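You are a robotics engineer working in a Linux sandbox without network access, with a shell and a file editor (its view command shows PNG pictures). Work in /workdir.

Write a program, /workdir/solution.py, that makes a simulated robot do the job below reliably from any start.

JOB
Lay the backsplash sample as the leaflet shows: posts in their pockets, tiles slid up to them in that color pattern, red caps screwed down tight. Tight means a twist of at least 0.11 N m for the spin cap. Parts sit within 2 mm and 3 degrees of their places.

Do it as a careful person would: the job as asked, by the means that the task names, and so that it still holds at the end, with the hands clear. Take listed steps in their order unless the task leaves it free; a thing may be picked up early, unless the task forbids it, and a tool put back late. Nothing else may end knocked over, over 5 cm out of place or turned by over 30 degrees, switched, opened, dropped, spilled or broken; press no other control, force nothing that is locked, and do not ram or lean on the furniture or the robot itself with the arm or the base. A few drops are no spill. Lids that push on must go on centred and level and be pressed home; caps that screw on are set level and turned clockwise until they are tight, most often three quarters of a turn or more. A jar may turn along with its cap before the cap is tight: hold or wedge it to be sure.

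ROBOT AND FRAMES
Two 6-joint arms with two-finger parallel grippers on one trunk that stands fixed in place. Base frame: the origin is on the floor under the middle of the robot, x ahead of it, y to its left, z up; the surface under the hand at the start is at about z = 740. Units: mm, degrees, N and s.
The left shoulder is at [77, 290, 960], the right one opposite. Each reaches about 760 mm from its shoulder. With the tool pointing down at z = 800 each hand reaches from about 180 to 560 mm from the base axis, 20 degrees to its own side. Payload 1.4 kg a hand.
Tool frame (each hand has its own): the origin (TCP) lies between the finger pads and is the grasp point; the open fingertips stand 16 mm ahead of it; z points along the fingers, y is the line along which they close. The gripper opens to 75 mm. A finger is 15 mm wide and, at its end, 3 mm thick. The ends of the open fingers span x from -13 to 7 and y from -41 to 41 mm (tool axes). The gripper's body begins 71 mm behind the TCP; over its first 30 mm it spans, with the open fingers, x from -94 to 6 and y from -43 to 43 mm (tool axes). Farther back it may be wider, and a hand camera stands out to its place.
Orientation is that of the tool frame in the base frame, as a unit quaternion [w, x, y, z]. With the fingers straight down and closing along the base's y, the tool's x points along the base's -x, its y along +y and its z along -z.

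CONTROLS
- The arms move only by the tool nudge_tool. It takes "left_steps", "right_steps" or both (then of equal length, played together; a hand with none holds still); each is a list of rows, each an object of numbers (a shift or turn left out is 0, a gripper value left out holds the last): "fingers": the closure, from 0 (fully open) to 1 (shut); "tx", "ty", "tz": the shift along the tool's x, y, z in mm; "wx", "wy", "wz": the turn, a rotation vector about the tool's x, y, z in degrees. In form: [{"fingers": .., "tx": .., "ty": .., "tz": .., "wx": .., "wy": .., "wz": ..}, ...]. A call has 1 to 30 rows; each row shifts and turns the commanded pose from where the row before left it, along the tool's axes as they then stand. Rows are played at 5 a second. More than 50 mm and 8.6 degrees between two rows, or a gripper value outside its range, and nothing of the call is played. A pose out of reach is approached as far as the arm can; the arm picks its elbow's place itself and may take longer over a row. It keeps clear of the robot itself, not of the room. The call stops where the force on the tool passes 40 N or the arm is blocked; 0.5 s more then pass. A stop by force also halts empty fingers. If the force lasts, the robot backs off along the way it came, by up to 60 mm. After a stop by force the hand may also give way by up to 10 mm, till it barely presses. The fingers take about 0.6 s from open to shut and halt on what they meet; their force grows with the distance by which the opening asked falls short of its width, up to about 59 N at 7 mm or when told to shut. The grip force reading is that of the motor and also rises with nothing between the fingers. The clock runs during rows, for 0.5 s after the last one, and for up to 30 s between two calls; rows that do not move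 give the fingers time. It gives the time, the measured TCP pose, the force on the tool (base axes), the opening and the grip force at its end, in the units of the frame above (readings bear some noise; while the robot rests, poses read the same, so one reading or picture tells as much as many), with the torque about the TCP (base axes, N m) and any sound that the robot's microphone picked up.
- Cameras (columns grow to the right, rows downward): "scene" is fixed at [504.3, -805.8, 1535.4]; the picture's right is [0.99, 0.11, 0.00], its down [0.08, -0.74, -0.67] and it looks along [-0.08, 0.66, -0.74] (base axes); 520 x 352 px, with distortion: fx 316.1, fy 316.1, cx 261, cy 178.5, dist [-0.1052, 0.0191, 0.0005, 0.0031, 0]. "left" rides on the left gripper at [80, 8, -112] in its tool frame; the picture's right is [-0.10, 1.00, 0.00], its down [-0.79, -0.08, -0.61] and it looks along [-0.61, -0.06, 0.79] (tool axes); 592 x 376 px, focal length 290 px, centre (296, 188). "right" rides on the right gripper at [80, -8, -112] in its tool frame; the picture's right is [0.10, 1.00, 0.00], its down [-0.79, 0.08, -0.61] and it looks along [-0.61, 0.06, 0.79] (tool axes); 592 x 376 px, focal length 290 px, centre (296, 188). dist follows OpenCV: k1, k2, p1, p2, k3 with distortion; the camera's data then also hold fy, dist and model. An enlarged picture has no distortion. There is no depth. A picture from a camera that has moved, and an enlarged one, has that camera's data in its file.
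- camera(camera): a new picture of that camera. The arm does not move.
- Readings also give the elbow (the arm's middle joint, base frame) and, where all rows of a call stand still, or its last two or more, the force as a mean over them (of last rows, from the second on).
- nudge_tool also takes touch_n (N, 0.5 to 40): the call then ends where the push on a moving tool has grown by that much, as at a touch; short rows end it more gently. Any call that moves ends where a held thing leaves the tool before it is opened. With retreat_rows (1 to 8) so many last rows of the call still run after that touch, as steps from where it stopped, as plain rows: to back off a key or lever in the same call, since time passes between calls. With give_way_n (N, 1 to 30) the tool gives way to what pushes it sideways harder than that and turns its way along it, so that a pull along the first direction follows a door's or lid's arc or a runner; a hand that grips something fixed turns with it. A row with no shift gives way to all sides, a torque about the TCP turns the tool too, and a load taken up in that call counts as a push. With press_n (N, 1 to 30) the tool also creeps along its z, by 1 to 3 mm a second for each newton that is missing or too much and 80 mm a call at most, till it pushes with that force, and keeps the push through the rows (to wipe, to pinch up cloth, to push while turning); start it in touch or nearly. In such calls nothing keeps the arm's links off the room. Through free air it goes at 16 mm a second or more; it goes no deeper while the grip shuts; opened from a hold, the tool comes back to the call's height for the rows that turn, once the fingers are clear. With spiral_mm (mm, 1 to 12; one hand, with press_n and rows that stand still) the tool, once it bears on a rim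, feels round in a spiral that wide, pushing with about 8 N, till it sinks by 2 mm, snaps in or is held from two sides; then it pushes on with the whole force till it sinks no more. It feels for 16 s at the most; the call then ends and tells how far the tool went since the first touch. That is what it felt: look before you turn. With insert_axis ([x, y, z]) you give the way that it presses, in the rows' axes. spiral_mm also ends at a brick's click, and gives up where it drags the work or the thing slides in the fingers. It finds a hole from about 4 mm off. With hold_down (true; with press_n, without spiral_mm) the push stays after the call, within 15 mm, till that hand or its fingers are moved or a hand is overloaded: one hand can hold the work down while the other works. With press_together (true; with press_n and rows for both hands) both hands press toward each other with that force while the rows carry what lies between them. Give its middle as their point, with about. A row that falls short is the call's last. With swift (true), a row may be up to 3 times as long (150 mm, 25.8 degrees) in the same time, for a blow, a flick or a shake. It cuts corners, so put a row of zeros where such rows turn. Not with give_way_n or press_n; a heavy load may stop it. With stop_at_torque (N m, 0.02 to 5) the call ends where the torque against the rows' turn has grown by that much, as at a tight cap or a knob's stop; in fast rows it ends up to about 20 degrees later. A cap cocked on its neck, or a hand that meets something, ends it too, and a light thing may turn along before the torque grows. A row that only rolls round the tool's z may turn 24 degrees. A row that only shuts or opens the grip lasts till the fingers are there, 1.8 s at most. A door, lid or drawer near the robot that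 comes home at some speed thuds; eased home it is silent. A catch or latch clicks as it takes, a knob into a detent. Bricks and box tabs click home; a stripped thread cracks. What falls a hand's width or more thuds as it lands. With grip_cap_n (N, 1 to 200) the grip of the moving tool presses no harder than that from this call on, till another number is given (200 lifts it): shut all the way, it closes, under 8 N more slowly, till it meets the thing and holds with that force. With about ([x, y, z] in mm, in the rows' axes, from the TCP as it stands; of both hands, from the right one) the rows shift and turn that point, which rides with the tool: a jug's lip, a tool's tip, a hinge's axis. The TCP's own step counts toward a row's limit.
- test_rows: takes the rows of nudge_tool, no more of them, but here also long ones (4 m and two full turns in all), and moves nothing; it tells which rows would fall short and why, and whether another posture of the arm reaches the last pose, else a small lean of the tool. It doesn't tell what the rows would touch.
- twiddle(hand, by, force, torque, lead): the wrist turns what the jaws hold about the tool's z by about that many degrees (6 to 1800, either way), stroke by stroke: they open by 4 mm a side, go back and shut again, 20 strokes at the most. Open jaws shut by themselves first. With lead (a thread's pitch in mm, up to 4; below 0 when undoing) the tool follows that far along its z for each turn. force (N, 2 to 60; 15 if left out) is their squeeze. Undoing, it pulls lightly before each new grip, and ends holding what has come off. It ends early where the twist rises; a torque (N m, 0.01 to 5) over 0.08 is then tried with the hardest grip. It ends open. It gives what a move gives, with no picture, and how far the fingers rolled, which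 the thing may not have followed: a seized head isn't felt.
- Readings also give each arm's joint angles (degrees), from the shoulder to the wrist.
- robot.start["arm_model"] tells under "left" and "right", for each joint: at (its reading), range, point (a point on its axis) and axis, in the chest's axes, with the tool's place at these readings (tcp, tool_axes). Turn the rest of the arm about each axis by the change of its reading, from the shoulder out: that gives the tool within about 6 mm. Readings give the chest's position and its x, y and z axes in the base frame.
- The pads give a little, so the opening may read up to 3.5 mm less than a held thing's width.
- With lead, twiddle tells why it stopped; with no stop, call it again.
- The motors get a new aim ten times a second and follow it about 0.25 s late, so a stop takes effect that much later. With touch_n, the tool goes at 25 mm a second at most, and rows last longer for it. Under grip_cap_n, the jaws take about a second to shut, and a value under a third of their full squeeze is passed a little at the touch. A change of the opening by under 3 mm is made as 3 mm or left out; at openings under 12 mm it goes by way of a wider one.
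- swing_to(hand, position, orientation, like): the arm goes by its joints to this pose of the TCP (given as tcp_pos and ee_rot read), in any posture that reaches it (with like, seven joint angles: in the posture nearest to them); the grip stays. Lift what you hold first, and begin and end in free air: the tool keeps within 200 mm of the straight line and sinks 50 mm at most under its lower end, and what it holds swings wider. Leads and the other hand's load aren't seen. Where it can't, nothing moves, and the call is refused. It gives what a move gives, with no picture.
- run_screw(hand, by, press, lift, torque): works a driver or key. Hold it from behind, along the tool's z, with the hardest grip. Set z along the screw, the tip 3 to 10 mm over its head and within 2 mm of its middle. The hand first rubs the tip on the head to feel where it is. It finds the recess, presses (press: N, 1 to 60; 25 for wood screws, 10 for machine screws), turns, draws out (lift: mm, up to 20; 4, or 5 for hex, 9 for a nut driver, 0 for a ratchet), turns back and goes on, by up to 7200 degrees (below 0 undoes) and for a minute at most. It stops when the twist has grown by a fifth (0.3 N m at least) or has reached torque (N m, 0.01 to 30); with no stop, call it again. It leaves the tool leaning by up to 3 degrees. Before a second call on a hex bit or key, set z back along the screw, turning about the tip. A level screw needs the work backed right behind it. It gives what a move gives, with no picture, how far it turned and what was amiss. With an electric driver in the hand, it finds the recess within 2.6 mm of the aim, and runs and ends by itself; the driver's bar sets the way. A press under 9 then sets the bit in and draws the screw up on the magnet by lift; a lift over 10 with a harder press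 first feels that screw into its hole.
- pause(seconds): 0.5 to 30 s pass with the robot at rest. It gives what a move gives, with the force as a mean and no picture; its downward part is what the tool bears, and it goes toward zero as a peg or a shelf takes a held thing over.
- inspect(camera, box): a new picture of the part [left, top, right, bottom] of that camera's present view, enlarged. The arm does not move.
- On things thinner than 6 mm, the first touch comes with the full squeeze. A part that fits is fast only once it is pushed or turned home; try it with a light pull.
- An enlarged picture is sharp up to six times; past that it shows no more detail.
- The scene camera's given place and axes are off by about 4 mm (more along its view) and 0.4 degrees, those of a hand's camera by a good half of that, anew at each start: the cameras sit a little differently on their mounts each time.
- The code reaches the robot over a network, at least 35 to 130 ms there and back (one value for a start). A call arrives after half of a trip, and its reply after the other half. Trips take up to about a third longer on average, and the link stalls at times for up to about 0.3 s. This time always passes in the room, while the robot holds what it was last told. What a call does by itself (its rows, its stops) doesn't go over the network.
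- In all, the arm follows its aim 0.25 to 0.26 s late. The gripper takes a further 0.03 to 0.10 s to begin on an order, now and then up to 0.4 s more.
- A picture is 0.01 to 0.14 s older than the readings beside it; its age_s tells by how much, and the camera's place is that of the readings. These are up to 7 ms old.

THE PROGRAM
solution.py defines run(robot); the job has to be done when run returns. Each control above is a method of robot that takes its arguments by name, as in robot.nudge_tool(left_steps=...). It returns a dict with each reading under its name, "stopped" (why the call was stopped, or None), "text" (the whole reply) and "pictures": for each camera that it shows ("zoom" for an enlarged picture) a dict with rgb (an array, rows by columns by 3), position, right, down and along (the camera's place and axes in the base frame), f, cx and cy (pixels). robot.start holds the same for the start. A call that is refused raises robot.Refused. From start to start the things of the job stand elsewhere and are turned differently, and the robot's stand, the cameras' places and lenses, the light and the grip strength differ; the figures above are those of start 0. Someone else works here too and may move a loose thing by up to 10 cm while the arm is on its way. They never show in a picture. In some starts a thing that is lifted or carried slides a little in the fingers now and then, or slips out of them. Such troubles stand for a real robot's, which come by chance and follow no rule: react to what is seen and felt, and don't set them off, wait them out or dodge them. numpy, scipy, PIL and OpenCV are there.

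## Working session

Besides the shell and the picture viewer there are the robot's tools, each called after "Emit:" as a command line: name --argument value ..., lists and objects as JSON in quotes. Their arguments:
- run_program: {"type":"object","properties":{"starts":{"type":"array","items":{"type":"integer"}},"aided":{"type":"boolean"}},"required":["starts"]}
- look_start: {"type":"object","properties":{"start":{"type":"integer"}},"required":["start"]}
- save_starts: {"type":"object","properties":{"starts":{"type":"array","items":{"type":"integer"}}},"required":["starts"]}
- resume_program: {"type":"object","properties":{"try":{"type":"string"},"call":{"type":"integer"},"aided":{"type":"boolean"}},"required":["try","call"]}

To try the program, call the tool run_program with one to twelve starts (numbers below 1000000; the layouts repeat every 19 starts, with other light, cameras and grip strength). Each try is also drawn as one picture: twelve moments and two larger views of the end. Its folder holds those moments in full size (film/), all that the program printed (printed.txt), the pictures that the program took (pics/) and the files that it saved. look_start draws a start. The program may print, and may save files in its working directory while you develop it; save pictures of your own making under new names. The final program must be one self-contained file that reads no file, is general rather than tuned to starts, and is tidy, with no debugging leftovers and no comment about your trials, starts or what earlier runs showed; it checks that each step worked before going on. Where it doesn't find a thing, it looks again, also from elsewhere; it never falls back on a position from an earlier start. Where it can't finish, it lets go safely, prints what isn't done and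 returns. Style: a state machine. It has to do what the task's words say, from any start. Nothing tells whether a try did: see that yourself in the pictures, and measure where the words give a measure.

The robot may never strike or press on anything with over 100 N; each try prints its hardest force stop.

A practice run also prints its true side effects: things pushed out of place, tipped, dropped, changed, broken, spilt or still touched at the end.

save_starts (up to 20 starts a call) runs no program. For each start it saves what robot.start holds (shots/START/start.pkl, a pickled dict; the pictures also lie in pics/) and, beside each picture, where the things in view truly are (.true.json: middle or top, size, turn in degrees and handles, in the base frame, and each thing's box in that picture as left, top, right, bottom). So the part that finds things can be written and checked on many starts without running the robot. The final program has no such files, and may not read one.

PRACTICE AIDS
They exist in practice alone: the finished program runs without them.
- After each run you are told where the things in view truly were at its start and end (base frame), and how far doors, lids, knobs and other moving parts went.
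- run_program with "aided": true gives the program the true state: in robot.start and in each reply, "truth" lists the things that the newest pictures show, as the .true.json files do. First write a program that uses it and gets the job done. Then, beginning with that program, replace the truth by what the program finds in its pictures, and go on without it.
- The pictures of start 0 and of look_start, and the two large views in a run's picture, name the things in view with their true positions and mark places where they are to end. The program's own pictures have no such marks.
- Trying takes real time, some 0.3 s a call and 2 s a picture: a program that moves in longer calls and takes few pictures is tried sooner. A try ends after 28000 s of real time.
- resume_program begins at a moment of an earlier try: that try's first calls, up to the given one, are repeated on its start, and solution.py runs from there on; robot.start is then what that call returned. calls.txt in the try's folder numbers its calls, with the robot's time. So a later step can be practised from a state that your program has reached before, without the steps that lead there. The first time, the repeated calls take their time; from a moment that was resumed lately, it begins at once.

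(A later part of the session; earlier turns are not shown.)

```bash
cd /workdir; ./build.sh final; diff solution.py tmp/final_033.py; cat parts/a_geom.py parts/b_shapes.py
```

```text
911,915c911,912
<     if kind == 'post':
<         return Handling(32., 9.5, 28., 35., (0, 180))
<     if kind == 'cap':
<         return Handling(44., 26.5, 44., 24., tuple(range(0, 360, 45)))
<     return Handling(62., 49., 59., 40., (0, 180))
---
>     return {'post': Handling(32., 9.5, 28., 35., (0, 180)),
>             'cap': Handling(44., 26.5, 44., 24., tuple(range(0, 360, 45)))}.get(kind, Handling(62., 49., 59., 40., (0, 180)))
"""Lays the backsplash sample: posts into their pockets, tiles slid up to them, caps screwed down.

Units are mm, degrees, N and s. A pose is a 4 x 4 matrix; unless said otherwise it is in the base frame.
"""
import itertools
from collections import Counter
from dataclasses import dataclass, field
from enum import Enum, auto
from functools import lru_cache

import cv2
import numpy as np
from scipy.ndimage import gaussian_filter1d
from scipy.spatial import ConvexHull
from scipy.spatial.transform import Rotation

# ---------------------------------------------------------------- geometry

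UP = np.array([0., 0., 1.])
DOWN = np.diag([-1., 1., -1.])


def rot(x=0., y=0., z=0.):
    """The matrix of a rotation vector."""
    return cv2.Rodrigues(np.radians([float(x), float(y), float(z)]))[0]


def rotvec(R):
    return Rotation.from_matrix(R).as_rotvec(degrees=True)


def frame(R=None, p=(0., 0., 0.)):
    T = np.eye(4)
    if R is not None:
        T[:3, :3] = R
    T[:3, 3] = p
    return T


def shift(x=0., y=0., z=0.):
    return frame(p=(x, y, z))


def turn(x=0., y=0., z=0.):
    return frame(rot(x, y, z))


def flat(x, y, z, yaw):
    """The pose of a thing that lies level."""
    return frame(rot(z=yaw), (x, y, z))


def about(point, T):
    """The turn T, made about this point."""
    return shift(*point) @ T @ shift(*-np.asarray(point, float))


def inv(T):
    return frame(T[:3, :3].T, -T[:3, :3].T @ T[:3, 3])


def apply(T, points):
    return np.asarray(points, float) @ T[:3, :3].T + T[:3, 3]


def twist(T):
    """A pose as its shift and rotation vector."""
    return np.r_[T[:3, 3], rotvec(T[:3, :3])]


def untwist(x):
    return frame(rot(*x[3:]), x[:3])


def yaw_of(T):
    return np.degrees(np.arctan2(T[1, 0] - T[0, 1], T[0, 0] + T[1, 1]))


def tilt_of(T):
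    return np.degrees(np.arccos(np.clip(T[2, 2], -1, 1)))


def levelled(T, z):
    return flat(T[0, 3], T[1, 3], z, yaw_of(T))


def wrap(angle, period=360.):
    return (angle + period / 2) % period - period / 2


def norm(v):
    return np.linalg.norm(v, axis=-1)


def apart(A, B):
    """The distance between two poses as seen from above."""
    return norm(A[:2, 3] - B[:2, 3])


def rectangle(length, width, z, x=0., y=0.):
    return np.array([[x + i * length / 2, y + j * width / 2, z] for i, j in ((-1, -1), (1, -1), (1, 1), (-1, 1))])


def circle(radius, z, count=32):
    a = np.arange(count) * 2 * np.pi / count
    return np.c_[radius * np.cos(a), radius * np.sin(a), np.full(count, float(z))]


def block(length, width, low, high):
    return np.r_[rectangle(length, width, low), rectangle(length, width, high)]


def drum(radius, low, high):
    return np.r_[circle(radius, low), circle(radius, high)]


# ---------------------------------------------------------------- kinematics

SIDE = {'left': 1, 'right': -1}
UPPER_ARM, FOREARM, WRIST_DROP, HAND = 264., (245., 0., 60.), 74., (44., 0., 166.3)
JOINT_LOW = np.array([-148., -88., 24., -88., -88., -118.])
JOINT_HIGH = np.array([148., 118., 175., 88., 88., 118.])
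STAND_EDGE = (145., 0., 853.)
GRIPPER_BALLS = np.array([(x, side * y, z, radius) for side in (-1, 1) for x, y, z, radius in
                          ((-83, 53, -64, 29), (-20, 26, -56, 57), (-4, 27, -8, 39), (82, 0, -129, 34))], float)


def arm_root(hand):
    return np.array([60., 300. * SIDE[hand], 960.])


def forward(hand, q):
    R = rot(z=q[0])
    p = arm_root(hand) + R @ (20., 0., 0.)
    R = R @ rot(y=q[1])
    p = p + R @ (0., 0., UPPER_ARM)
    R = R @ rot(y=q[2] - 90)
    p = p + R @ FOREARM
    R = R @ rot(y=q[3] - 90)
    p = p + R @ (0., 0., -WRIST_DROP)
    R = R @ rot(x=q[4]) @ rot(z=q[5]) @ DOWN
    return frame(R, p + R @ HAND)


def inverse(hand, T):
    """The joint angles for a pose of the tool, or None where it is out of reach."""
    wrist = T[:3, 3] - T[:3, :3] @ HAND - arm_root(hand)
    swing = np.degrees(np.arctan2(wrist[1], wrist[0]))
    back = rot(z=-swing)
    M = back @ T[:3, :3] @ DOWN
    pitch, side, roll = np.degrees([np.arctan2(M[0, 2], M[2, 2]), np.arcsin(np.clip(-M[1, 2], -1, 1)),
                                    np.arctan2(M[1, 0], M[1, 1])])
    x, _, z = back @ wrist + rot(y=pitch) @ (0., 0., WRIST_DROP) - (20., 0., 0.)
    forearm = np.hypot(FOREARM[0], FOREARM[2])
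    cosine = (x * x + z * z - UPPER_ARM ** 2 - forearm ** 2) / (2 * UPPER_ARM * forearm)
    if abs(cosine) > 1:
        return None
    bend = np.arccos(cosine)
    lift = np.degrees(np.arctan2(x, z) - np.arctan2(forearm * np.sin(bend), UPPER_ARM + forearm * np.cos(bend)))
    elbow = np.degrees(bend + np.arctan2(FOREARM[2], FOREARM[0]))
    return np.array([swing, lift, elbow, pitch + 180 - lift - elbow, side, roll])


def room_from_stand(T):
    """How far the gripper at T is from the zone that the robot keeps free round its own stand."""
    x, _, z = np.maximum(apply(T, GRIPPER_BALLS[:, :3]) - STAND_EDGE, 0).T
    return (np.hypot(x, z) - GRIPPER_BALLS[:, 3]).min()


def tool_pose(p, yaw=0., pitch=0., side=0.):
    """Fingers down at p; a pitch below 0 points them away from the camera's side."""
    return frame(rot(z=yaw) @ DOWN @ rot(y=pitch) @ rot(x=side), p)


# ---------------------------------------------------------------- what the things look like

TABLE, BOARD_TOP = 740., 754.
BOARD_SIZE, BOARD_GREY = (370., 200.), (1.01, 1., 0.96)
PITCH = 76.4
TILE_WIDTH, TILE_HEIGHT, GLAZE = 50., 8., 1.2
POCKET, POCKET_DEPTH = (35.4, 45.4), 3.5
FOOT, FOOT_HEIGHT, STEM_RADIUS, POST_HEIGHT = (34., 44.), 3., 4.5, 35.5
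FLANGE_RADIUS, KNOB_RADIUS, BORE_RADIUS, CAP_HEIGHT = 19., 12.6, 5., 29.
STAND_FRONT, STAND_TOP = 163., 855.
STAND_SOLIDS = [block(100, 30, STAND_TOP - 5, STAND_TOP) + (STAND_FRONT - 50, y, 0) for y in range(-420, 421, 30)]


def share(rgb, weights):
    return rgb @ np.float32(weights) / (rgb.sum(-1) + 24)


def red(rgb):
    return 2.5 * np.clip(share(rgb, (1, -2, 1)), 0.05, 0.33)


def tint(rgb, weights):
    """A colour's strength against the mean brightness of its row of pixels, so that a dark gap counts for little."""
    strength = rgb @ np.float32(weights) / (rgb.sum(-1).mean(-1, keepdims=True) + 24)
    return np.maximum(strength, 0.65 * strength)


def green(rgb):
    return tint(rgb, (-5, 5, 0))


def blue(rgb):
    return tint(rgb, (-2, 0, 2))


def yellow(rgb):
    return 3 * np.minimum(share(rgb, (1, 0, -1)), share(rgb, (0, 1.25, -1.25)))


def pale(rgb):
    return rgb[..., 2] / (rgb[..., 2].mean(-1, keepdims=True) + 25)


def dark(rgb):
    return -np.log(rgb.mean(-1) + 25)


def hollow(rgb):
    return -np.log(rgb[..., 0] + 25)


@dataclass
class Contour:
    """A line to look for: the tone is higher inside a face or a solid, left of an edge, or along a ridge."""
    form: str
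    vertices: np.ndarray
    tone: object
    wall: float = 0.


@dataclass
class Shape:
    """A thing's contours and convex solids, in a frame on the middle of its underside (the board's: its top)."""
    contours: list
    solids: list
    spacing: float
    size: tuple


def tile_shape(length, tone):
    """The glaze reaches a little down the sides, where only a coloured one stands out from the shade."""
    glaze = block(length - 0.5, TILE_WIDTH - 0.5, TILE_HEIGHT - (0.4 if tone is pale else GLAZE), TILE_HEIGHT - 0.3)
    return Shape([Contour('solid', glaze, tone)], [block(length, TILE_WIDTH, 0, TILE_HEIGHT)], 3., (length, TILE_WIDTH))


def rib(a, b):
    return Contour('ridge', np.array([[*a, 2.], [*b, 2.]]), yellow)


def board_shape():
    contours = [rib((-54, 0), (54, 0)), rib((0, 5), (0, 60)), Contour('face', rectangle(*BOARD_SIZE, 0), pale)]
    for s in (-1, 1):
        contours += [rib((s * 2 * PITCH, -60), (s * 2 * PITCH, -5)), rib((s * 2 * PITCH, 5), (s * 2 * PITCH, 60)),
                     rib((s * PITCH, -28), (s * PITCH, -60)), rib((s * 99, 0), (s * 147, 0)),
                     Contour('face', rectangle(*POCKET, 0, x=s * PITCH), dark)]
    return Shape(contours, [], 4., BOARD_SIZE)


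SHAPES = {
    'board': board_shape(),
    'post': Shape([Contour('face', rectangle(FOOT[0] - 0.4, FOOT[1] - 0.4, FOOT_HEIGHT), pale, wall=FOOT_HEIGHT)],
                  [block(*FOOT, 0, FOOT_HEIGHT), drum(STEM_RADIUS + 0.5, FOOT_HEIGHT, POST_HEIGHT)], 1.5, FOOT),
    'cap': Shape([Contour('solid', drum(FLANGE_RADIUS, 0, 3), red),
                  Contour('solid', drum(KNOB_RADIUS, 8, CAP_HEIGHT), red),
                  Contour('face', circle(BORE_RADIUS, CAP_HEIGHT), hollow)],
                 [drum(FLANGE_RADIUS, 0, 3), drum(KNOB_RADIUS, 3, CAP_HEIGHT)], 1.5, (38., 38.)),
    'green long tile': tile_shape(150., green),
    'white long tile': tile_shape(150., pale),
    'white half tile': tile_shape(74., pale),
    'blue half tile': tile_shape(74., blue),
}


def finger_shape(gap):
    """The outline of the two fingers as the hand's camera sees it, in the tool frame."""
    line = np.array([(4.06, 26.2, -50), (4.84, 8.63, -10.6), (5.86, 2.36, 16), (4.91, 0, 16), (-6.74, 0, 14.3),
                     (-20.75, 0, -6), (-38.84, 0, -35)]) + (0, gap / 2, 0)
    return Shape([Contour('edge', line, dark), Contour('edge', line[::-1] * (1, -1, 1), dark)], [], 1., (0., 0.))


def gripper_solids(gap):
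    """Convex pieces, in the tool frame, that together cover the gripper."""
    tip = [(6, 0, 16.2), (6, 2.5, 16.2), (-7, 0, 14.5), (-7, 3, 14.5)]
    knee = [(5, 0, -10.6), (5, 8.7, -10.6), (-24, 0, -10.6), (-24, 5, -10.6)]
    root = [(5, 0, -69), (4.2, 26.5, -50), (4.2, 26.5, -69), (-50, 0, -42), (-50, 10, -50), (-60, 0, -69), (-60, 20, -69)]
    fingers = [(np.array(piece) + (0, gap / 2, 0)) * (1, s, 1) for s in (-1, 1) for piece in (tip + knee, knee + root)]
    return fingers + [block(100, 92, -100, -65) + (-44, 0, 0)]
```

```bash
cd /workdir; cat parts/c_vision.py
```

```text
# ---------------------------------------------------------------- pictures

class View:
    """A picture from a hand's camera, with the readings that go with it."""

    def __init__(self, picture, arm):
        self.rgb = np.asarray(picture['rgb'], np.float32)
        self.f, self.centre = picture['f'], np.array([picture['cx'], picture['cy']])
        self.arm, self.q, self.gap = arm, arm.q.copy(), arm.gap

    @property
    def tool(self):
        return self.arm.true_pose(self.q)

    @property
    def camera(self):
        return self.tool @ self.arm.mount

    def project(self, points):
        """Pixels for points in the camera's frame."""
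        return self.centre + self.f * points[..., :2] / np.maximum(points[..., 2:], 5.)

    def sample(self, image, pixels, outside=0):
        x, y = np.float32(pixels[..., 0] - 0.5), np.float32(pixels[..., 1] - 0.5)
        return cv2.remap(image, x, y, cv2.INTER_LINEAR, borderMode=cv2.BORDER_CONSTANT, borderValue=outside)

    def colours(self, pixels, blur=0.):
        """The colours at these pixels, freed of the camera's colour cast."""
        return self.sample(cv2.GaussianBlur(self.rgb, (0, 0), blur) if blur else self.rgb, pixels) / self.arm.cast

    def shade(self, solids, margin):
        """A mask of the pixels that these solids (in the camera's frame) hide, grown by a margin in mm."""
        mask = np.zeros(self.rgb.shape[:2], np.uint8)
        for solid in solids:
            if solid[:, 2].min() > 5:
                hull = cv2.convexHull(np.int32(np.clip(self.project(solid), -9000, 9000)))
                cv2.fillConvexPoly(mask, hull, 255)
                cv2.polylines(mask, [hull], True, 255, int(np.clip(2 * margin * self.f / solid[:, 2].max(), 1, 80)))
        return mask

    def hidden(self, solids=(), margin=1.5):
        """A mask of what the gripper, the robot's stand and these solids (in the base frame) hide."""
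        from_tool, from_base = inv(self.arm.mount), inv(self.camera)
        return self.shade([apply(from_tool, s) for s in gripper_solids(self.gap)]
                          + [apply(from_base, s) for s in (*solids, *STAND_SOLIDS)], margin)


def trace(contour, T, view, spacing):
    """Points along a contour, as seen with the thing at T in the camera's frame, and their outward normals."""
    ring = contour.vertices
    if contour.form == 'solid':
        ring = ring[cv2.convexHull(np.float32(view.project(apply(T, ring))), clockwise=True, returnPoints=False).ravel()]
    if contour.form in ('solid', 'face'):
        ring = np.r_[ring, ring[:1]]
    sides = np.diff(ring, axis=0)
    lengths = norm(sides)
    ends = np.cumsum(lengths)
    along = np.arange(spacing / 2, ends[-1], spacing * (2 if ends[-1] > 600 else 1))
    index = np.searchsorted(ends, along)
    left = ends[index] - along
    keep = (lengths[index] < 10) | (np.minimum(left, lengths[index] - left) > 1.5)
    index, left = index[keep], left[keep]
    tangents = sides[index] / lengths[index, None]
    points = ring[index + 1] - tangents * left[:, None]
    step = view.project(apply(T, points + 0.1 * tangents)) - view.project(apply(T, points))
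    return points, np.c_[-step[:, 1], step[:, 0]] / (norm(step)[:, None] + 1e-9)


def match(shape, T, view, mask, reach):
    """Searches across each contour, within reach (mm). Gives points, normals, found pixels and strengths."""
    rows = []
    for contour in shape.contours:
        points, normals = trace(contour, T, view, shape.spacing)
        seen = apply(T, points)
        pixels = view.project(seen)
        covers = [c.vertices for c in shape.contours if c.form == 'solid' and c is not contour]
        covers = covers if contour.form == 'solid' else shape.solids[1:] if contour.wall else []
        blind = mask | view.shade([apply(T, c) for c in covers], 1.) if covers else mask
        free = (view.sample(blind, pixels[None], 255)[0] == 0) & (seen[:, 2] > 30) if len(points) else []
        if not np.any(free):
            continue
        points, normals, seen, pixels = points[free], normals[free], seen[free], pixels[free]
        scale = view.f / np.median(seen[:, 2])
        blur = max(0.7, 0.3 * scale)
        pad = 3 * blur + scale * (4 if contour.form == 'ridge' else contour.wall)
        offsets = np.arange(-np.ceil(reach * scale + pad), np.ceil(reach * scale + pad) + 0.1, 0.5)
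        rays = pixels[:, None] + offsets[:, None] * normals[:, None]
        rgb = view.colours(rays)
        tone = contour.tone(rgb)
        blocked = view.sample(blind, rays, 255) > 0
        if contour.form == 'ridge':
            width = max(1.6 * scale, 1.)
            score = 2.5 * (gaussian_filter1d(tone, 1.5 * width, axis=1) - gaussian_filter1d(tone, 4 * width, axis=1))
        else:
            score = -5 * blur * gaussian_filter1d(tone, 2 * blur, axis=1, order=1)
        if contour.tone is pale:  # In the shade, a white thing can be darker than what lies behind it.
            step = gaussian_filter1d(rgb / (rgb.mean((1, 2), keepdims=True) + 25), 2 * blur, axis=1, order=1)
            score = np.maximum(score, 1.2 * blur * norm(step))
        score[cv2.dilate(np.uint8(blocked), np.ones((1, 2 * int(2 * blur) + 1))) > 0] = 0
        if contour.wall:
            drop = ((view.project(apply(T, points - contour.wall * UP)) - pixels) * normals).sum(1)
            lower = np.minimum(np.arange(len(offsets)) + np.int32(2 * np.maximum(drop, 0))[:, None], len(offsets) - 1)
            score = np.sqrt(np.maximum(score, 0) + 0.003)
            score = (0.6 * score + 0.4 * np.take_along_axis(score, lower, 1)) ** 2
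        near = np.exp(-0.5 * (offsets / (reach * scale)) ** 2) * (abs(offsets) <= 1.2 * reach * scale + 1)
        peak = np.pad((score[:, 1:-1] >= score[:, :-2]) & (score[:, 1:-1] > score[:, 2:]), ((0, 0), (1, 1)))
        best = np.clip((score * near * peak).argmax(1), 1, len(offsets) - 2)
        a, b, c = (score[np.arange(len(best)), best + k] for k in (-1, 0, 1))
        found = offsets[best] + 0.25 * np.clip((a - c) / np.minimum(a - 2 * b + c, -1e-9), -1, 1)
        strength = np.clip(b / 0.12, 0, 1) * (b > 0.04) * (near[best] > 0)
        rows.append(np.c_[points, normals, pixels + found[:, None] * normals, strength])
    return np.concatenate(rows) if rows else np.zeros((0, 8))


@dataclass
class Fit:
    """A measured pose. Support is the share of the contour in sight that agrees with it, length that part in mm."""
    pose: np.ndarray
    support: float
    length: float
    information: np.ndarray
    surprise: float = 0.

    def good(self, support=0.6, length=40.):
        return self.support >= support and self.length >= length

    @property
    def merit(self):
        return self.length * (self.support - 0.012 * self.surprise ** 2)


def is_hollow(view, T):
    """Whether the foot of a post at T (in the camera's frame) is darker than what lies round it, like a pocket."""
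    ring = circle(1., 0., 24)
    ring /= abs(ring).max(1, keepdims=True)
    rings = np.array([ring * (FOOT[0] / 2 + d, FOOT[1] / 2 + d, 0) + FOOT_HEIGHT * UP for d in (-4, 7)])
    inside, outside = view.colours(view.project(apply(T, rings)))[..., 2] + 10
    return np.median(inside / outside) < 0.8


def fit(shape, view, guess, spread, reaches, mask):
    """Moves a shape from the guess, which is good to this spread in its own axes, onto its edges in a picture."""
    from_base, prior = inv(view.camera), np.diag(1 / np.square(np.asarray(spread, float)))
    pose = guess
    for reach in reaches:
        points, normals, pixels, strength = np.hsplit(match(shape, from_base @ pose, view, mask, reach), (3, 5, 7))
        if len(points) < 6:
            return Fit(guess, 0., 0., prior)
        for slack in (0.5, 0.3, 0.2, 0.15):
            T = from_base @ pose
            seen = apply(T, points)
            depth = seen[:, 2]
            miss = ((view.project(seen) - pixels) * normals).sum(1) * depth / view.f
            pull = np.c_[normals, -(normals * seen[:, :2]).sum(1) / depth] @ T[:3, :3]
            J = np.c_[pull, np.radians(np.cross(points, pull))]
            noise = np.hypot(0.25, 0.6 * depth / view.f)
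            weight = strength[:, 0] / noise ** 2 / 2 / (1 + (miss / np.maximum(slack * reach, 0.7 * noise)) ** 2)
            information = prior + J.T @ (J * weight[:, None])
            gradient = prior @ twist(inv(guess) @ pose) + J.T @ (miss * weight)
            pose = pose @ untwist(-np.linalg.solve(information, gradient))
    if shape is SHAPES['post'] and is_hollow(view, from_base @ pose):
        return Fit(guess, 0., 0., prior)
    agree, off = (strength[:, 0] > 0) & (abs(miss) < 1.5 * noise), twist(inv(guess) @ pose)
    return Fit(pose, agree.mean(), agree.sum() * shape.spacing, information, np.sqrt(off @ prior @ off))


# ---------------------------------------------------------------- finding things

WORK_AREA = ((130., 760.), (-790., 560.))


class Plan:
    """A picture laid out flat at a height, as seen from above: rows run along y, columns along x."""

    def __init__(self, view, z, step=1., radius=430.):
        self.step, self.z, self.eye = step, z, view.camera[:3, 3]
        axes = [np.arange(max(low, c - radius), max(min(high, c + radius), low + 9), step)
                for (low, high), c in zip(WORK_AREA, self.eye)]
        self.origin = np.array([axes[0][0], axes[1][0]])
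        x, y = np.meshgrid(*axes)
        seen = apply(inv(view.camera), np.dstack([x, y, np.full(x.shape, z)]))
        pixels = view.project(seen)
        self.rgb = view.colours(pixels, 0.6)
        self.valid = (view.sample(view.hidden(), pixels, 255) == 0) & (seen[..., 2] > 30)
        self.valid[[0, -1]] = self.valid[:, [0, -1]] = False
        self.rim = cv2.dilate(np.uint8(~self.valid), np.ones((5, 5))) > 0

    def blobs(self, mask, opening):
        """Rectangles round the patches of a mask: pose, length, width, fill, and the share of outline cut off."""
        kernel = cv2.getStructuringElement(cv2.MORPH_ELLIPSE, (opening, opening))
        mask = cv2.morphologyEx(np.uint8(mask & self.valid), cv2.MORPH_OPEN, kernel)
        for outline in cv2.findContours(mask, cv2.RETR_EXTERNAL, cv2.CHAIN_APPROX_NONE)[0]:
            if 60 < len(outline) < 600:
                centre, (a, b), angle = cv2.minAreaRect(outline)
                pose = flat(*(self.origin + self.step * np.array(centre)), self.z, angle + 90 * (b > a))
                cut = self.rim[outline[:, 0, 1], outline[:, 0, 0]].mean()
                yield pose, max(a, b) * self.step, min(a, b) * self.step, cv2.contourArea(outline) / (a * b + 1), cut

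    def masks(self, kind):
        rgb = self.rgb
        if kind == 'cap':
            return [(share(rgb, (1, -2, 1)) > level) & (rgb[..., 0] > 1.6 * rgb[..., 2]) for level in (0.19, 0.25)]
        if 'green' in kind:
            tint = np.minimum(share(rgb, (-1, 1, 0)), share(rgb, (0, 1, -1)) + 0.01)
            return [tint > level for level in (0.012, 0.03, 0.06)]
        if 'blue' in kind:
            tint = np.minimum(share(rgb, (-0.5, 0, 0.5)), share(rgb, (0, -1, 1)))
            return [tint > level for level in (0.02, 0.05, 0.09)]
        warmth = share(rgb, (1, 0, -1))
        plain = (share(rgb, (-1, 1, 0)) < 0.035) & (warmth > -0.08)
        return [plain & (warmth < limit) & (rgb[..., 2] > level)
                for limit, levels in ((0.1, (45, 70, 95, 120, 145, 165, 185, 200, 215)), (0.06, (45, 95)), (0.03, (45, 95)))
                for level in levels]

    def guesses(self, kind):
        """Rough poses of the patches that have a thing's colour and size."""
        length, width = sorted(SHAPES[kind].size, reverse=True)
        found = []
        for mask in self.masks(kind):
            for pose, a, b, fill, cut in self.blobs(mask, 13 if kind == 'post' else 7):
                if kind == 'cap':
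                    fits = 27 < b < 52 and a < 85 and fill > 0.6
                elif kind == 'post':
                    fits = 22 < b < 48 and 30 < a < 62 and fill > 0.7
                else:
                    fits = 0.85 < a / length < 1.2 and 0.8 < b / width < 1.3 and fill > 0.62
                if fits and cut < 0.3:
                    found.append((cut - fill + abs(a / length - 1) + abs(b / width - 1), pose))
        kept = []
        for _, pose in sorted(found, key=lambda f: f[0]):
            if all(apart(pose, other) > 15 for other in kept):
                kept.append(pose)
        return kept


def board_guesses(view):
    """Rough poses of the board, from the pattern of its yellow ribs on grey."""
    plan = Plan(view, BOARD_TOP + 2, 1.5)
    tone = np.float32(yellow(plan.rgb))
    around = cv2.morphologyEx(tone, cv2.MORPH_OPEN, np.ones((7, 7)))
    ribs = np.float32((tone - around > 0.15) & (cv2.dilate(around, np.ones((7, 7))) < 0.25) & ~plan.rim)
    if ribs.sum() < 60:
        return []
    grey = np.float32(((abs(around) < 0.25) - 1.) * plan.valid)
    small = [cv2.resize(image, None, fx=1 / 3, fy=1 / 3, interpolation=cv2.INTER_AREA) for image in (ribs, grey)]
    step, half = 4.5, 48
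    near = cv2.GaussianBlur(small[0], (0, 0), 1.)
    best = []
    for yaw in range(0, 360, 4):
        lines, area = np.zeros((2, 2 * half + 1, 2 * half + 1), np.float32)
        spot = lambda points: np.int32(np.round(apply(turn(z=yaw), points)[:, :2] / step + half))
        cv2.polylines(lines, [spot(c.vertices) for c in SHAPES['board'].contours if c.form == 'ridge'], False, 1)
        cv2.fillConvexPoly(area, spot(rectangle(350, 180, 0)), 1)
        score = (cv2.filter2D(near, -1, lines, borderType=cv2.BORDER_CONSTANT)
                 + 0.015 * cv2.filter2D(small[1], -1, area, borderType=cv2.BORDER_CONSTANT))
        _, top, _, place = cv2.minMaxLoc(score)
        best.append((top, flat(*(plan.origin + step * np.array(place) + 1.5), BOARD_TOP, yaw)))
    top, pose = max(best, key=lambda b: b[0])
    return [pose, pose @ turn(z=180)] if top > 3 else []


def find_board(view):
    """The board in one picture, whichever way it lies, or None."""
    fits = [fit(SHAPES['board'], view, guess, (15, 15, 12, 4, 4, 4), (14, 10, 6, 3, 2), view.hidden())
            for guess in board_guesses(view)]
    fits.sort(key=lambda f: -f.support)
    if fits and fits[0].good(0.7, 450) and fits[0].support > fits[1].support + 0.04:
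        return fits[0]
    return None


def refine(kind, view, rough, height):
    """Fits a loose thing that stands upright near a rough pose, with its underside at about this height."""
    shape, pose, mask = SHAPES[kind], levelled(rough, height), view.hidden()
    if kind.endswith('tile'):
        return fit(shape, view, pose, (10, 10, 6, 2.25, 2.25, 8), (8, 4, 2, 1.5), mask)
    starts = [pose @ turn(z=90), pose] if kind == 'post' else [pose]
    fits = [fit(shape, view, start, (10, 10, 6, 10, 10, 20), (8, 6, 4, 2.5, 1.5, 1), mask) for start in starts]
    return max(fits, key=lambda f: f.support - 0.04 * f.surprise ** 2)


def find_parts(view, kinds):
    """The loose things of these kinds that a picture shows, as pairs of kind and fit."""
    found, plans = [], {}
    for kind in kinds:
        underside, level = {'post': (744., 747.), 'cap': (744., 757.)}.get(kind, (BOARD_TOP, BOARD_TOP + 7))
        if level not in plans:
            plans[level] = Plan(view, level)
        for rough in plans[level].guesses(kind):
            result = refine(kind, view, rough, underside)
            if result.good(0.6, 0.9 * sum(SHAPES[kind].size)) and result.surprise < 4:
                found.append((kind, result))
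    return found
```

```bash
cd /workdir; cat parts/d_robot.py
```

```text
# ---------------------------------------------------------------- the robot

FULL_GAP = 75.
ROW_SHIFT, ROW_TURN, MAX_ROWS = 48., 8.3, 30
FRICTION = np.array([0.2, 0.85, 0.45, 0.25, 0.33, 0.28])
MID_POSTURE = np.array([0., 35., 90., 50., 0., 0.])


class Setback(Exception):
    """A step did not go as planned."""


def read_pose(reply, hand):
    w, x, y, z = reply[hand + '_ee_rot']
    return frame(Rotation.from_quat([x, y, z, w]).as_matrix(), reply[hand + '_tcp_pos'])


def camera_pose(picture):
    U, _, V = np.linalg.svd(np.array([picture['right'], picture['down'], picture['along']]).T)
    return frame(U @ V, picture['position'])


def joint_error(q, terms):
    """How far the joints truly stand from their readings: an offset and a slope for each, and the wrist's sag."""
    error = terms[:6] + terms[6:12] * np.radians(q - MID_POSTURE)
    error[3] += terms[12] * np.radians(q[1] + q[2] + q[3] - 180)
    return error


class Calibration:
    """A Kalman filter over both arms' joint errors and the board's place, fed with pictures of the board."""
    TERMS = {'left': slice(0, 13), 'right': slice(13, 26)}
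    VIEW_NOISE = np.diag([0.8, 0.8, 0.8, 0.25, 0.25, 0.2]) ** 2

    def __init__(self):
        mean = np.r_[np.zeros(6), -0.5, -0.5, -0.5, 0., -2., 0., -1.5]
        spread = np.r_[1., 1.5, 1.5, 2., 2., 2.5, np.full(7, 0.8)]
        self.state = np.r_[mean, mean, np.zeros(3)]
        self.covariance = np.diag(np.r_[spread, spread, np.zeros(3)] ** 2)
        self.knows_board = False

    @property
    def board(self):
        return flat(*self.state[26:28], BOARD_TOP, self.state[28])

    def update(self, view, result):
        seen = view.arm.mount @ inv(view.camera) @ result.pose
        moved = apart(result.pose, self.board) > 40 or abs(wrap(yaw_of(result.pose) - self.state[28])) > 12
        if not self.knows_board or moved or not self.correct(view, seen, result, 60):
            self.state[26:] = *result.pose[:2, 3], yaw_of(result.pose)
            self.covariance[26:] = self.covariance[:, 26:] = 0
            self.covariance[26:, 26:] = np.diag([50., 50., 10.]) ** 2
            self.knows_board = self.correct(view, seen, result, np.inf)

    def correct(self, view, seen, result, gate):
        def miss(x):
            tool = forward(view.arm.hand, view.q + joint_error(view.q, x[self.TERMS[view.arm.hand]]))
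            return twist(inv(flat(*x[26:28], BOARD_TOP, x[28])) @ tool @ seen)

        P = self.covariance + np.diag(np.r_[np.zeros(26), 0.3, 0.3, 0.1] ** 2)
        x = self.state
        for _ in range(3):
            r = miss(x)
            H = np.array([(miss(x + 0.01 * e) - r) / 0.01 for e in np.eye(len(x))]).T
            S = H @ P @ H.T + np.linalg.inv(result.information) + self.VIEW_NOISE
            innovation = -r - H @ (self.state - x)
            gain = P @ H.T @ np.linalg.inv(S)
            x = self.state + gain @ innovation
        if innovation @ np.linalg.solve(S, innovation) > gate:
            return False
        self.state, self.covariance = x, P - gain @ S @ gain.T
        return True


def rows_between(A, B):
    """The rows of nudge_tool that lead straight from one commanded pose to another."""
    way, spin = B[:3, 3] - A[:3, 3], rotvec(A[:3, :3].T @ B[:3, :3])
    count = int(max(1, np.ceil(norm(way) / ROW_SHIFT), np.ceil(norm(spin) / ROW_TURN)))
    poses = [frame(A[:3, :3] @ rot(*spin * s), A[:3, 3] + way * s) for s in np.linspace(0, 1, count + 1)]
    return [dict(zip(('tx', 'ty', 'tz', 'wx', 'wy', 'wz'), map(float, twist(inv(P) @ Q))))
            for P, Q in zip(poses, poses[1:])]


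class Arm:
    """One arm. Poses given to it and taken from it are true ones, as far as the calibration knows."""

    def __init__(self, robot, hand, calibration):
        self.robot, self.hand, self.calibration = robot, hand, calibration
        self.read(robot.start)
        self.aim, self.bias = read_pose(robot.start, hand), np.zeros(6)
        self.mount = inv(self.aim) @ camera_pose(robot.start['pictures'][hand])
        self.first_view = View(robot.start['pictures'][hand], self)
        self.mount_known, self.blind, self.caution = False, {}, 0.
        self.cast, self.greys = np.ones(3, np.float32), []

    def read(self, reply):
        self.reply = reply
        q = inverse(self.hand, read_pose(reply, self.hand))
        if q is None:
            j, s = reply[self.hand + '_joint angles'], SIDE[self.hand]
            q = np.array([-s * j[0], j[1], j[3], j[4], s * (j[5] - 90), s * j[6]])
        self.q, self.gap = q, reply[self.hand + '_finger_gap']

    def error(self, q):
        return joint_error(q, self.calibration.state[Calibration.TERMS[self.hand]])

    def true_pose(self, q):
        return forward(self.hand, q + self.error(q))

    @property
    def pose(self):
        return self.true_pose(self.q)

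    def joints_for(self, T, margin=0.):
        """The joint readings at which the tool is truly at T, or None where they pass the joints' ranges."""
        q = inverse(self.hand, T)
        if q is None:
            return None
        q = q - self.error(q - self.error(q))
        return q if np.all(q > JOINT_LOW + margin) and np.all(q < JOINT_HIGH - margin) else None

    def needed(self, T):
        """The joint readings for T or, just beyond the reach, for T leaning a little toward the shoulder."""
        axis = np.cross(UP, arm_root(self.hand) - T[:3, 3])
        for lean in np.arange(0, 4.1, 0.5):
            q = self.joints_for(about(T[:3, 3], turn(*lean * axis / norm(axis))) @ T)
            if q is not None:
                return q
        raise Setback(f'a pose is out of the {self.hand} arm\'s reach')

    def raised(self, T, z):
        """T brought up to this height, and drawn toward the shoulder if the reach asks for it."""
        inward = arm_root(self.hand) - T[:3, 3]
        inward[2] = 0
        for pull in range(0, 120, 4):
            higher = shift(*(UP * max(z - T[2, 3], 0) + inward * pull / norm(inward))) @ T
            if self.joints_for(higher) is not None:
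                return higher
        raise Setback(f'the {self.hand} arm finds no way up')

    # -- moving

    def play(self, path, gap=None, wait=0, rest=1, **options):
        """Commands these joint angles in turn, with the fingers at this gap and rows of standstill before and after."""
        rows = [{'tx': 0.}] * wait
        for q in path:
            goal = forward(self.hand, q)
            rows += rows_between(self.aim, goal)
            self.aim = goal
        rows += [{'tx': 0.}] * rest
        if gap is not None:
            rows[0] = dict(rows[0], fingers=float(np.clip(1 - gap / FULL_GAP, 0, 1)))
        for first in range(0, len(rows), MAX_ROWS):
            self.read(self.robot.nudge_tool(**{self.hand + '_steps': rows[first:first + MAX_ROWS]}, **options))
            here = read_pose(self.reply, self.hand)
            if self.reply['stopped']:
                self.aim = here
                raise Setback(f'the {self.hand} arm was stopped: {self.reply["stopped"]}')
            if 'out of reach' in self.reply['text'] and norm(here[:3, 3] - self.aim[:3, 3]) > 15:
                self.aim, self.caution = here, self.caution + 5
                raise Setback(f'the {self.hand} arm fell short of its way')

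    def settle(self):
        """Gives the present aim as an absolute command, since the sum of many small steps drifts."""
        x, y, z, w = Rotation.from_matrix(self.aim[:3, :3]).as_quat().tolist()
        try:
            self.read(self.robot.swing_to(hand=self.hand, position=self.aim[:3, 3].tolist(), orientation=[w, x, y, z],
                                          like=list(self.reply[self.hand + '_joint angles'])))
        except self.robot.Refused:
            return
        self.bias = np.zeros(6)

    def lead(self, way):
        """How far ahead the command has to lie for the joints to go this way against their friction."""
        return self.bias + FRICTION * np.sign(way) * (abs(way) > np.array([0.04, 0.04, 0.04, 0.1, 0.1, 0.1]))

    def glide(self, poses, step=15., gap=None):
        """Goes through these poses on straight lines, so many mm a row."""
        path, here, q = [], self.pose, self.q
        for goal in poses:
            change = twist(inv(here) @ goal)
            count = int(max(1, np.ceil(norm(change[:3]) / step), np.ceil(norm(change[3:]) / min(step / 3, 7.6))))
            for s in np.arange(1, count + 1) / count:
                before, q = q, self.needed(here @ untwist(s * change))
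                path.append(q + self.lead(q - before))
            here = goal
        self.play(path, gap)

    def miss(self, T, point=(0., 0., 10.)):
        """How far the fingertips are from where T puts them, and the turn that is left, in base axes."""
        here = self.pose
        return np.r_[apply(T, point) - apply(here, point), rotvec(T[:3, :3] @ here[:3, :3].T)]

    def reach(self, T, tolerance=1., step=15.):
        """Goes to T. While the tool stays off it, the command leans further and the tolerance widens."""
        for allowed in tolerance + 0.5 * np.arange(6):
            self.glide([T], step)
            miss = self.miss(T)
            if norm(miss[:3]) < allowed and norm(miss[3:]) < 0.6 * allowed:
                return
            self.bias = self.bias + 0.3 * min(1, 4 / norm(miss)) * (self.needed(T) - self.q)
        if norm(miss[:3]) > tolerance + 5:
            raise Setback(f'the {self.hand} hand stays {norm(miss[:3]):.0f} mm from its aim')

    def travel(self, T, height, gap=None):
        """Goes up to this height, across by the joints, and down to T. A gap is given only with empty fingers."""
        self.bias = np.zeros(6)
        ends = [self.needed(self.raised(pose, height)) for pose in (self.pose, T)]
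        way = twist(inv(self.true_pose(ends[0])) @ self.true_pose(ends[1]))
        rows = max(norm(way[:3]) / 40, abs(ends[1] - ends[0]).max() / 7)
        count = int(np.ceil(rows)) + 1
        ease = lambda s: s - 0.5 * np.sin(2 * np.pi * s) / (2 * np.pi) * min(1, 4 / count)
        poses = [self.raised(self.true_pose(ends[0] + ease(k / count) * (ends[1] - ends[0])), height)
                 for k in range(count + 1)]
        path, q = [], self.q
        up, down = poses[0][2, 3] - self.pose[2, 3], poses[-1][2, 3] - T[2, 3]
        rise = [self.raised(self.pose, z) for z in np.arange(self.pose[2, 3] + 15, poses[0][2, 3], 25)]
        sink = [self.raised(T, z) for z in np.arange(T[2, 3], poses[-1][2, 3] - 1, 25)[::-1]]
        for pose in rise + poses[:1] * int(up > 1) + poses + sink + [T] * int(down <= 1):
            before, q = q, self.needed(pose)
            path.append(q + self.lead(q - before))
        self.play(path, gap, **({} if gap is None else {'grip_cap_n': 200.}))
        self.settle()

    def rise(self, z, gap=None):
        """Goes straight up to this height."""
        here = self.pose
        if z > here[2, 3] + 1:
            self.glide([self.raised(here, level) for level in np.linspace(here[2, 3], z, 4)[1:]], 15, gap)

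    def grip(self, force, toward=None):
        """Shuts the fingers. With a pose given, the hand bears toward it as soon as they hold."""
        goals = [] if toward is None else [self.needed(toward)]
        self.play([q + self.lead(q - self.q) for q in goals], 0., wait=1, rest=4, grip_cap_n=float(force))

    def release(self, gap):
        """Takes the push off what the fingers hold, and opens them."""
        self.play([self.q])
        self.play([], gap, rest=2)

    # -- seeing

    def look(self):
        return View(self.robot.camera(camera=self.hand)['pictures'][self.hand], self)

    def zoom(self, points, margin=5.):
        """An enlarged picture that holds these points."""
        size = np.array(self.first_view.rgb.shape[1::-1], float)
        seen = apply(inv(self.pose @ self.mount), points)
        pixels = np.clip(self.first_view.project(seen), 0, size)
        extent = np.ptp(pixels, axis=0) + 2 * margin * self.first_view.f / max(seen[:, 2].mean(), 30)
        half = size / 2 * np.clip((extent / size).max(), 0.18, 0.95)
        middle = np.clip((pixels.min(0) + pixels.max(0)) / 2, half, size - half)
        box = [int(round(v)) for v in (*(middle - half), *(middle + half))]
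        return View(self.robot.inspect(camera=self.hand, box=box)['pictures']['zoom'], self)

    def in_sight(self, T, gap, points):
        """Which of these points the camera would see with the tool at T."""
        view = self.first_view
        if gap not in self.blind:
            self.blind[gap] = view.shade([apply(inv(self.mount), solid) for solid in gripper_solids(gap)], 3.)
        return view.sample(self.blind[gap], view.project(apply(inv(T @ self.mount), points))[None], 255)[0] == 0

    def find_cast(self, view, board, solids):
        """Learns the camera's colour cast from what a picture shows of the board's grey face, round these solids."""
        face = np.array([(x, y, 0.) for x in range(-160, 161, 10) for y in range(-70, 81, 10)])
        pixels = view.project(apply(inv(view.camera) @ board, face))[None]
        greys = view.sample(view.rgb, pixels)[view.sample(view.hidden(solids, 8.), pixels, 255) == 0] + 1
        self.greys += list(greys / greys[:, 1:2])
        if len(self.greys) > 60:
            self.cast = np.float32(np.clip(np.median(self.greys, axis=0) / BOARD_GREY, 0.8, 1.25))

    def find_mount(self, view):
        """Finds how the camera sits on the hand, from the outline of the open fingers."""
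        result = fit(finger_shape(view.gap), view, view.tool, (2.5, 2.5, 2.5, 0.25, 0.25, 0.25), (7, 4, 2, 1),
                     view.shade([], 0.))
        if result.good(0.75, 150):
            self.mount, self.mount_known = inv(result.pose) @ view.camera, True
```

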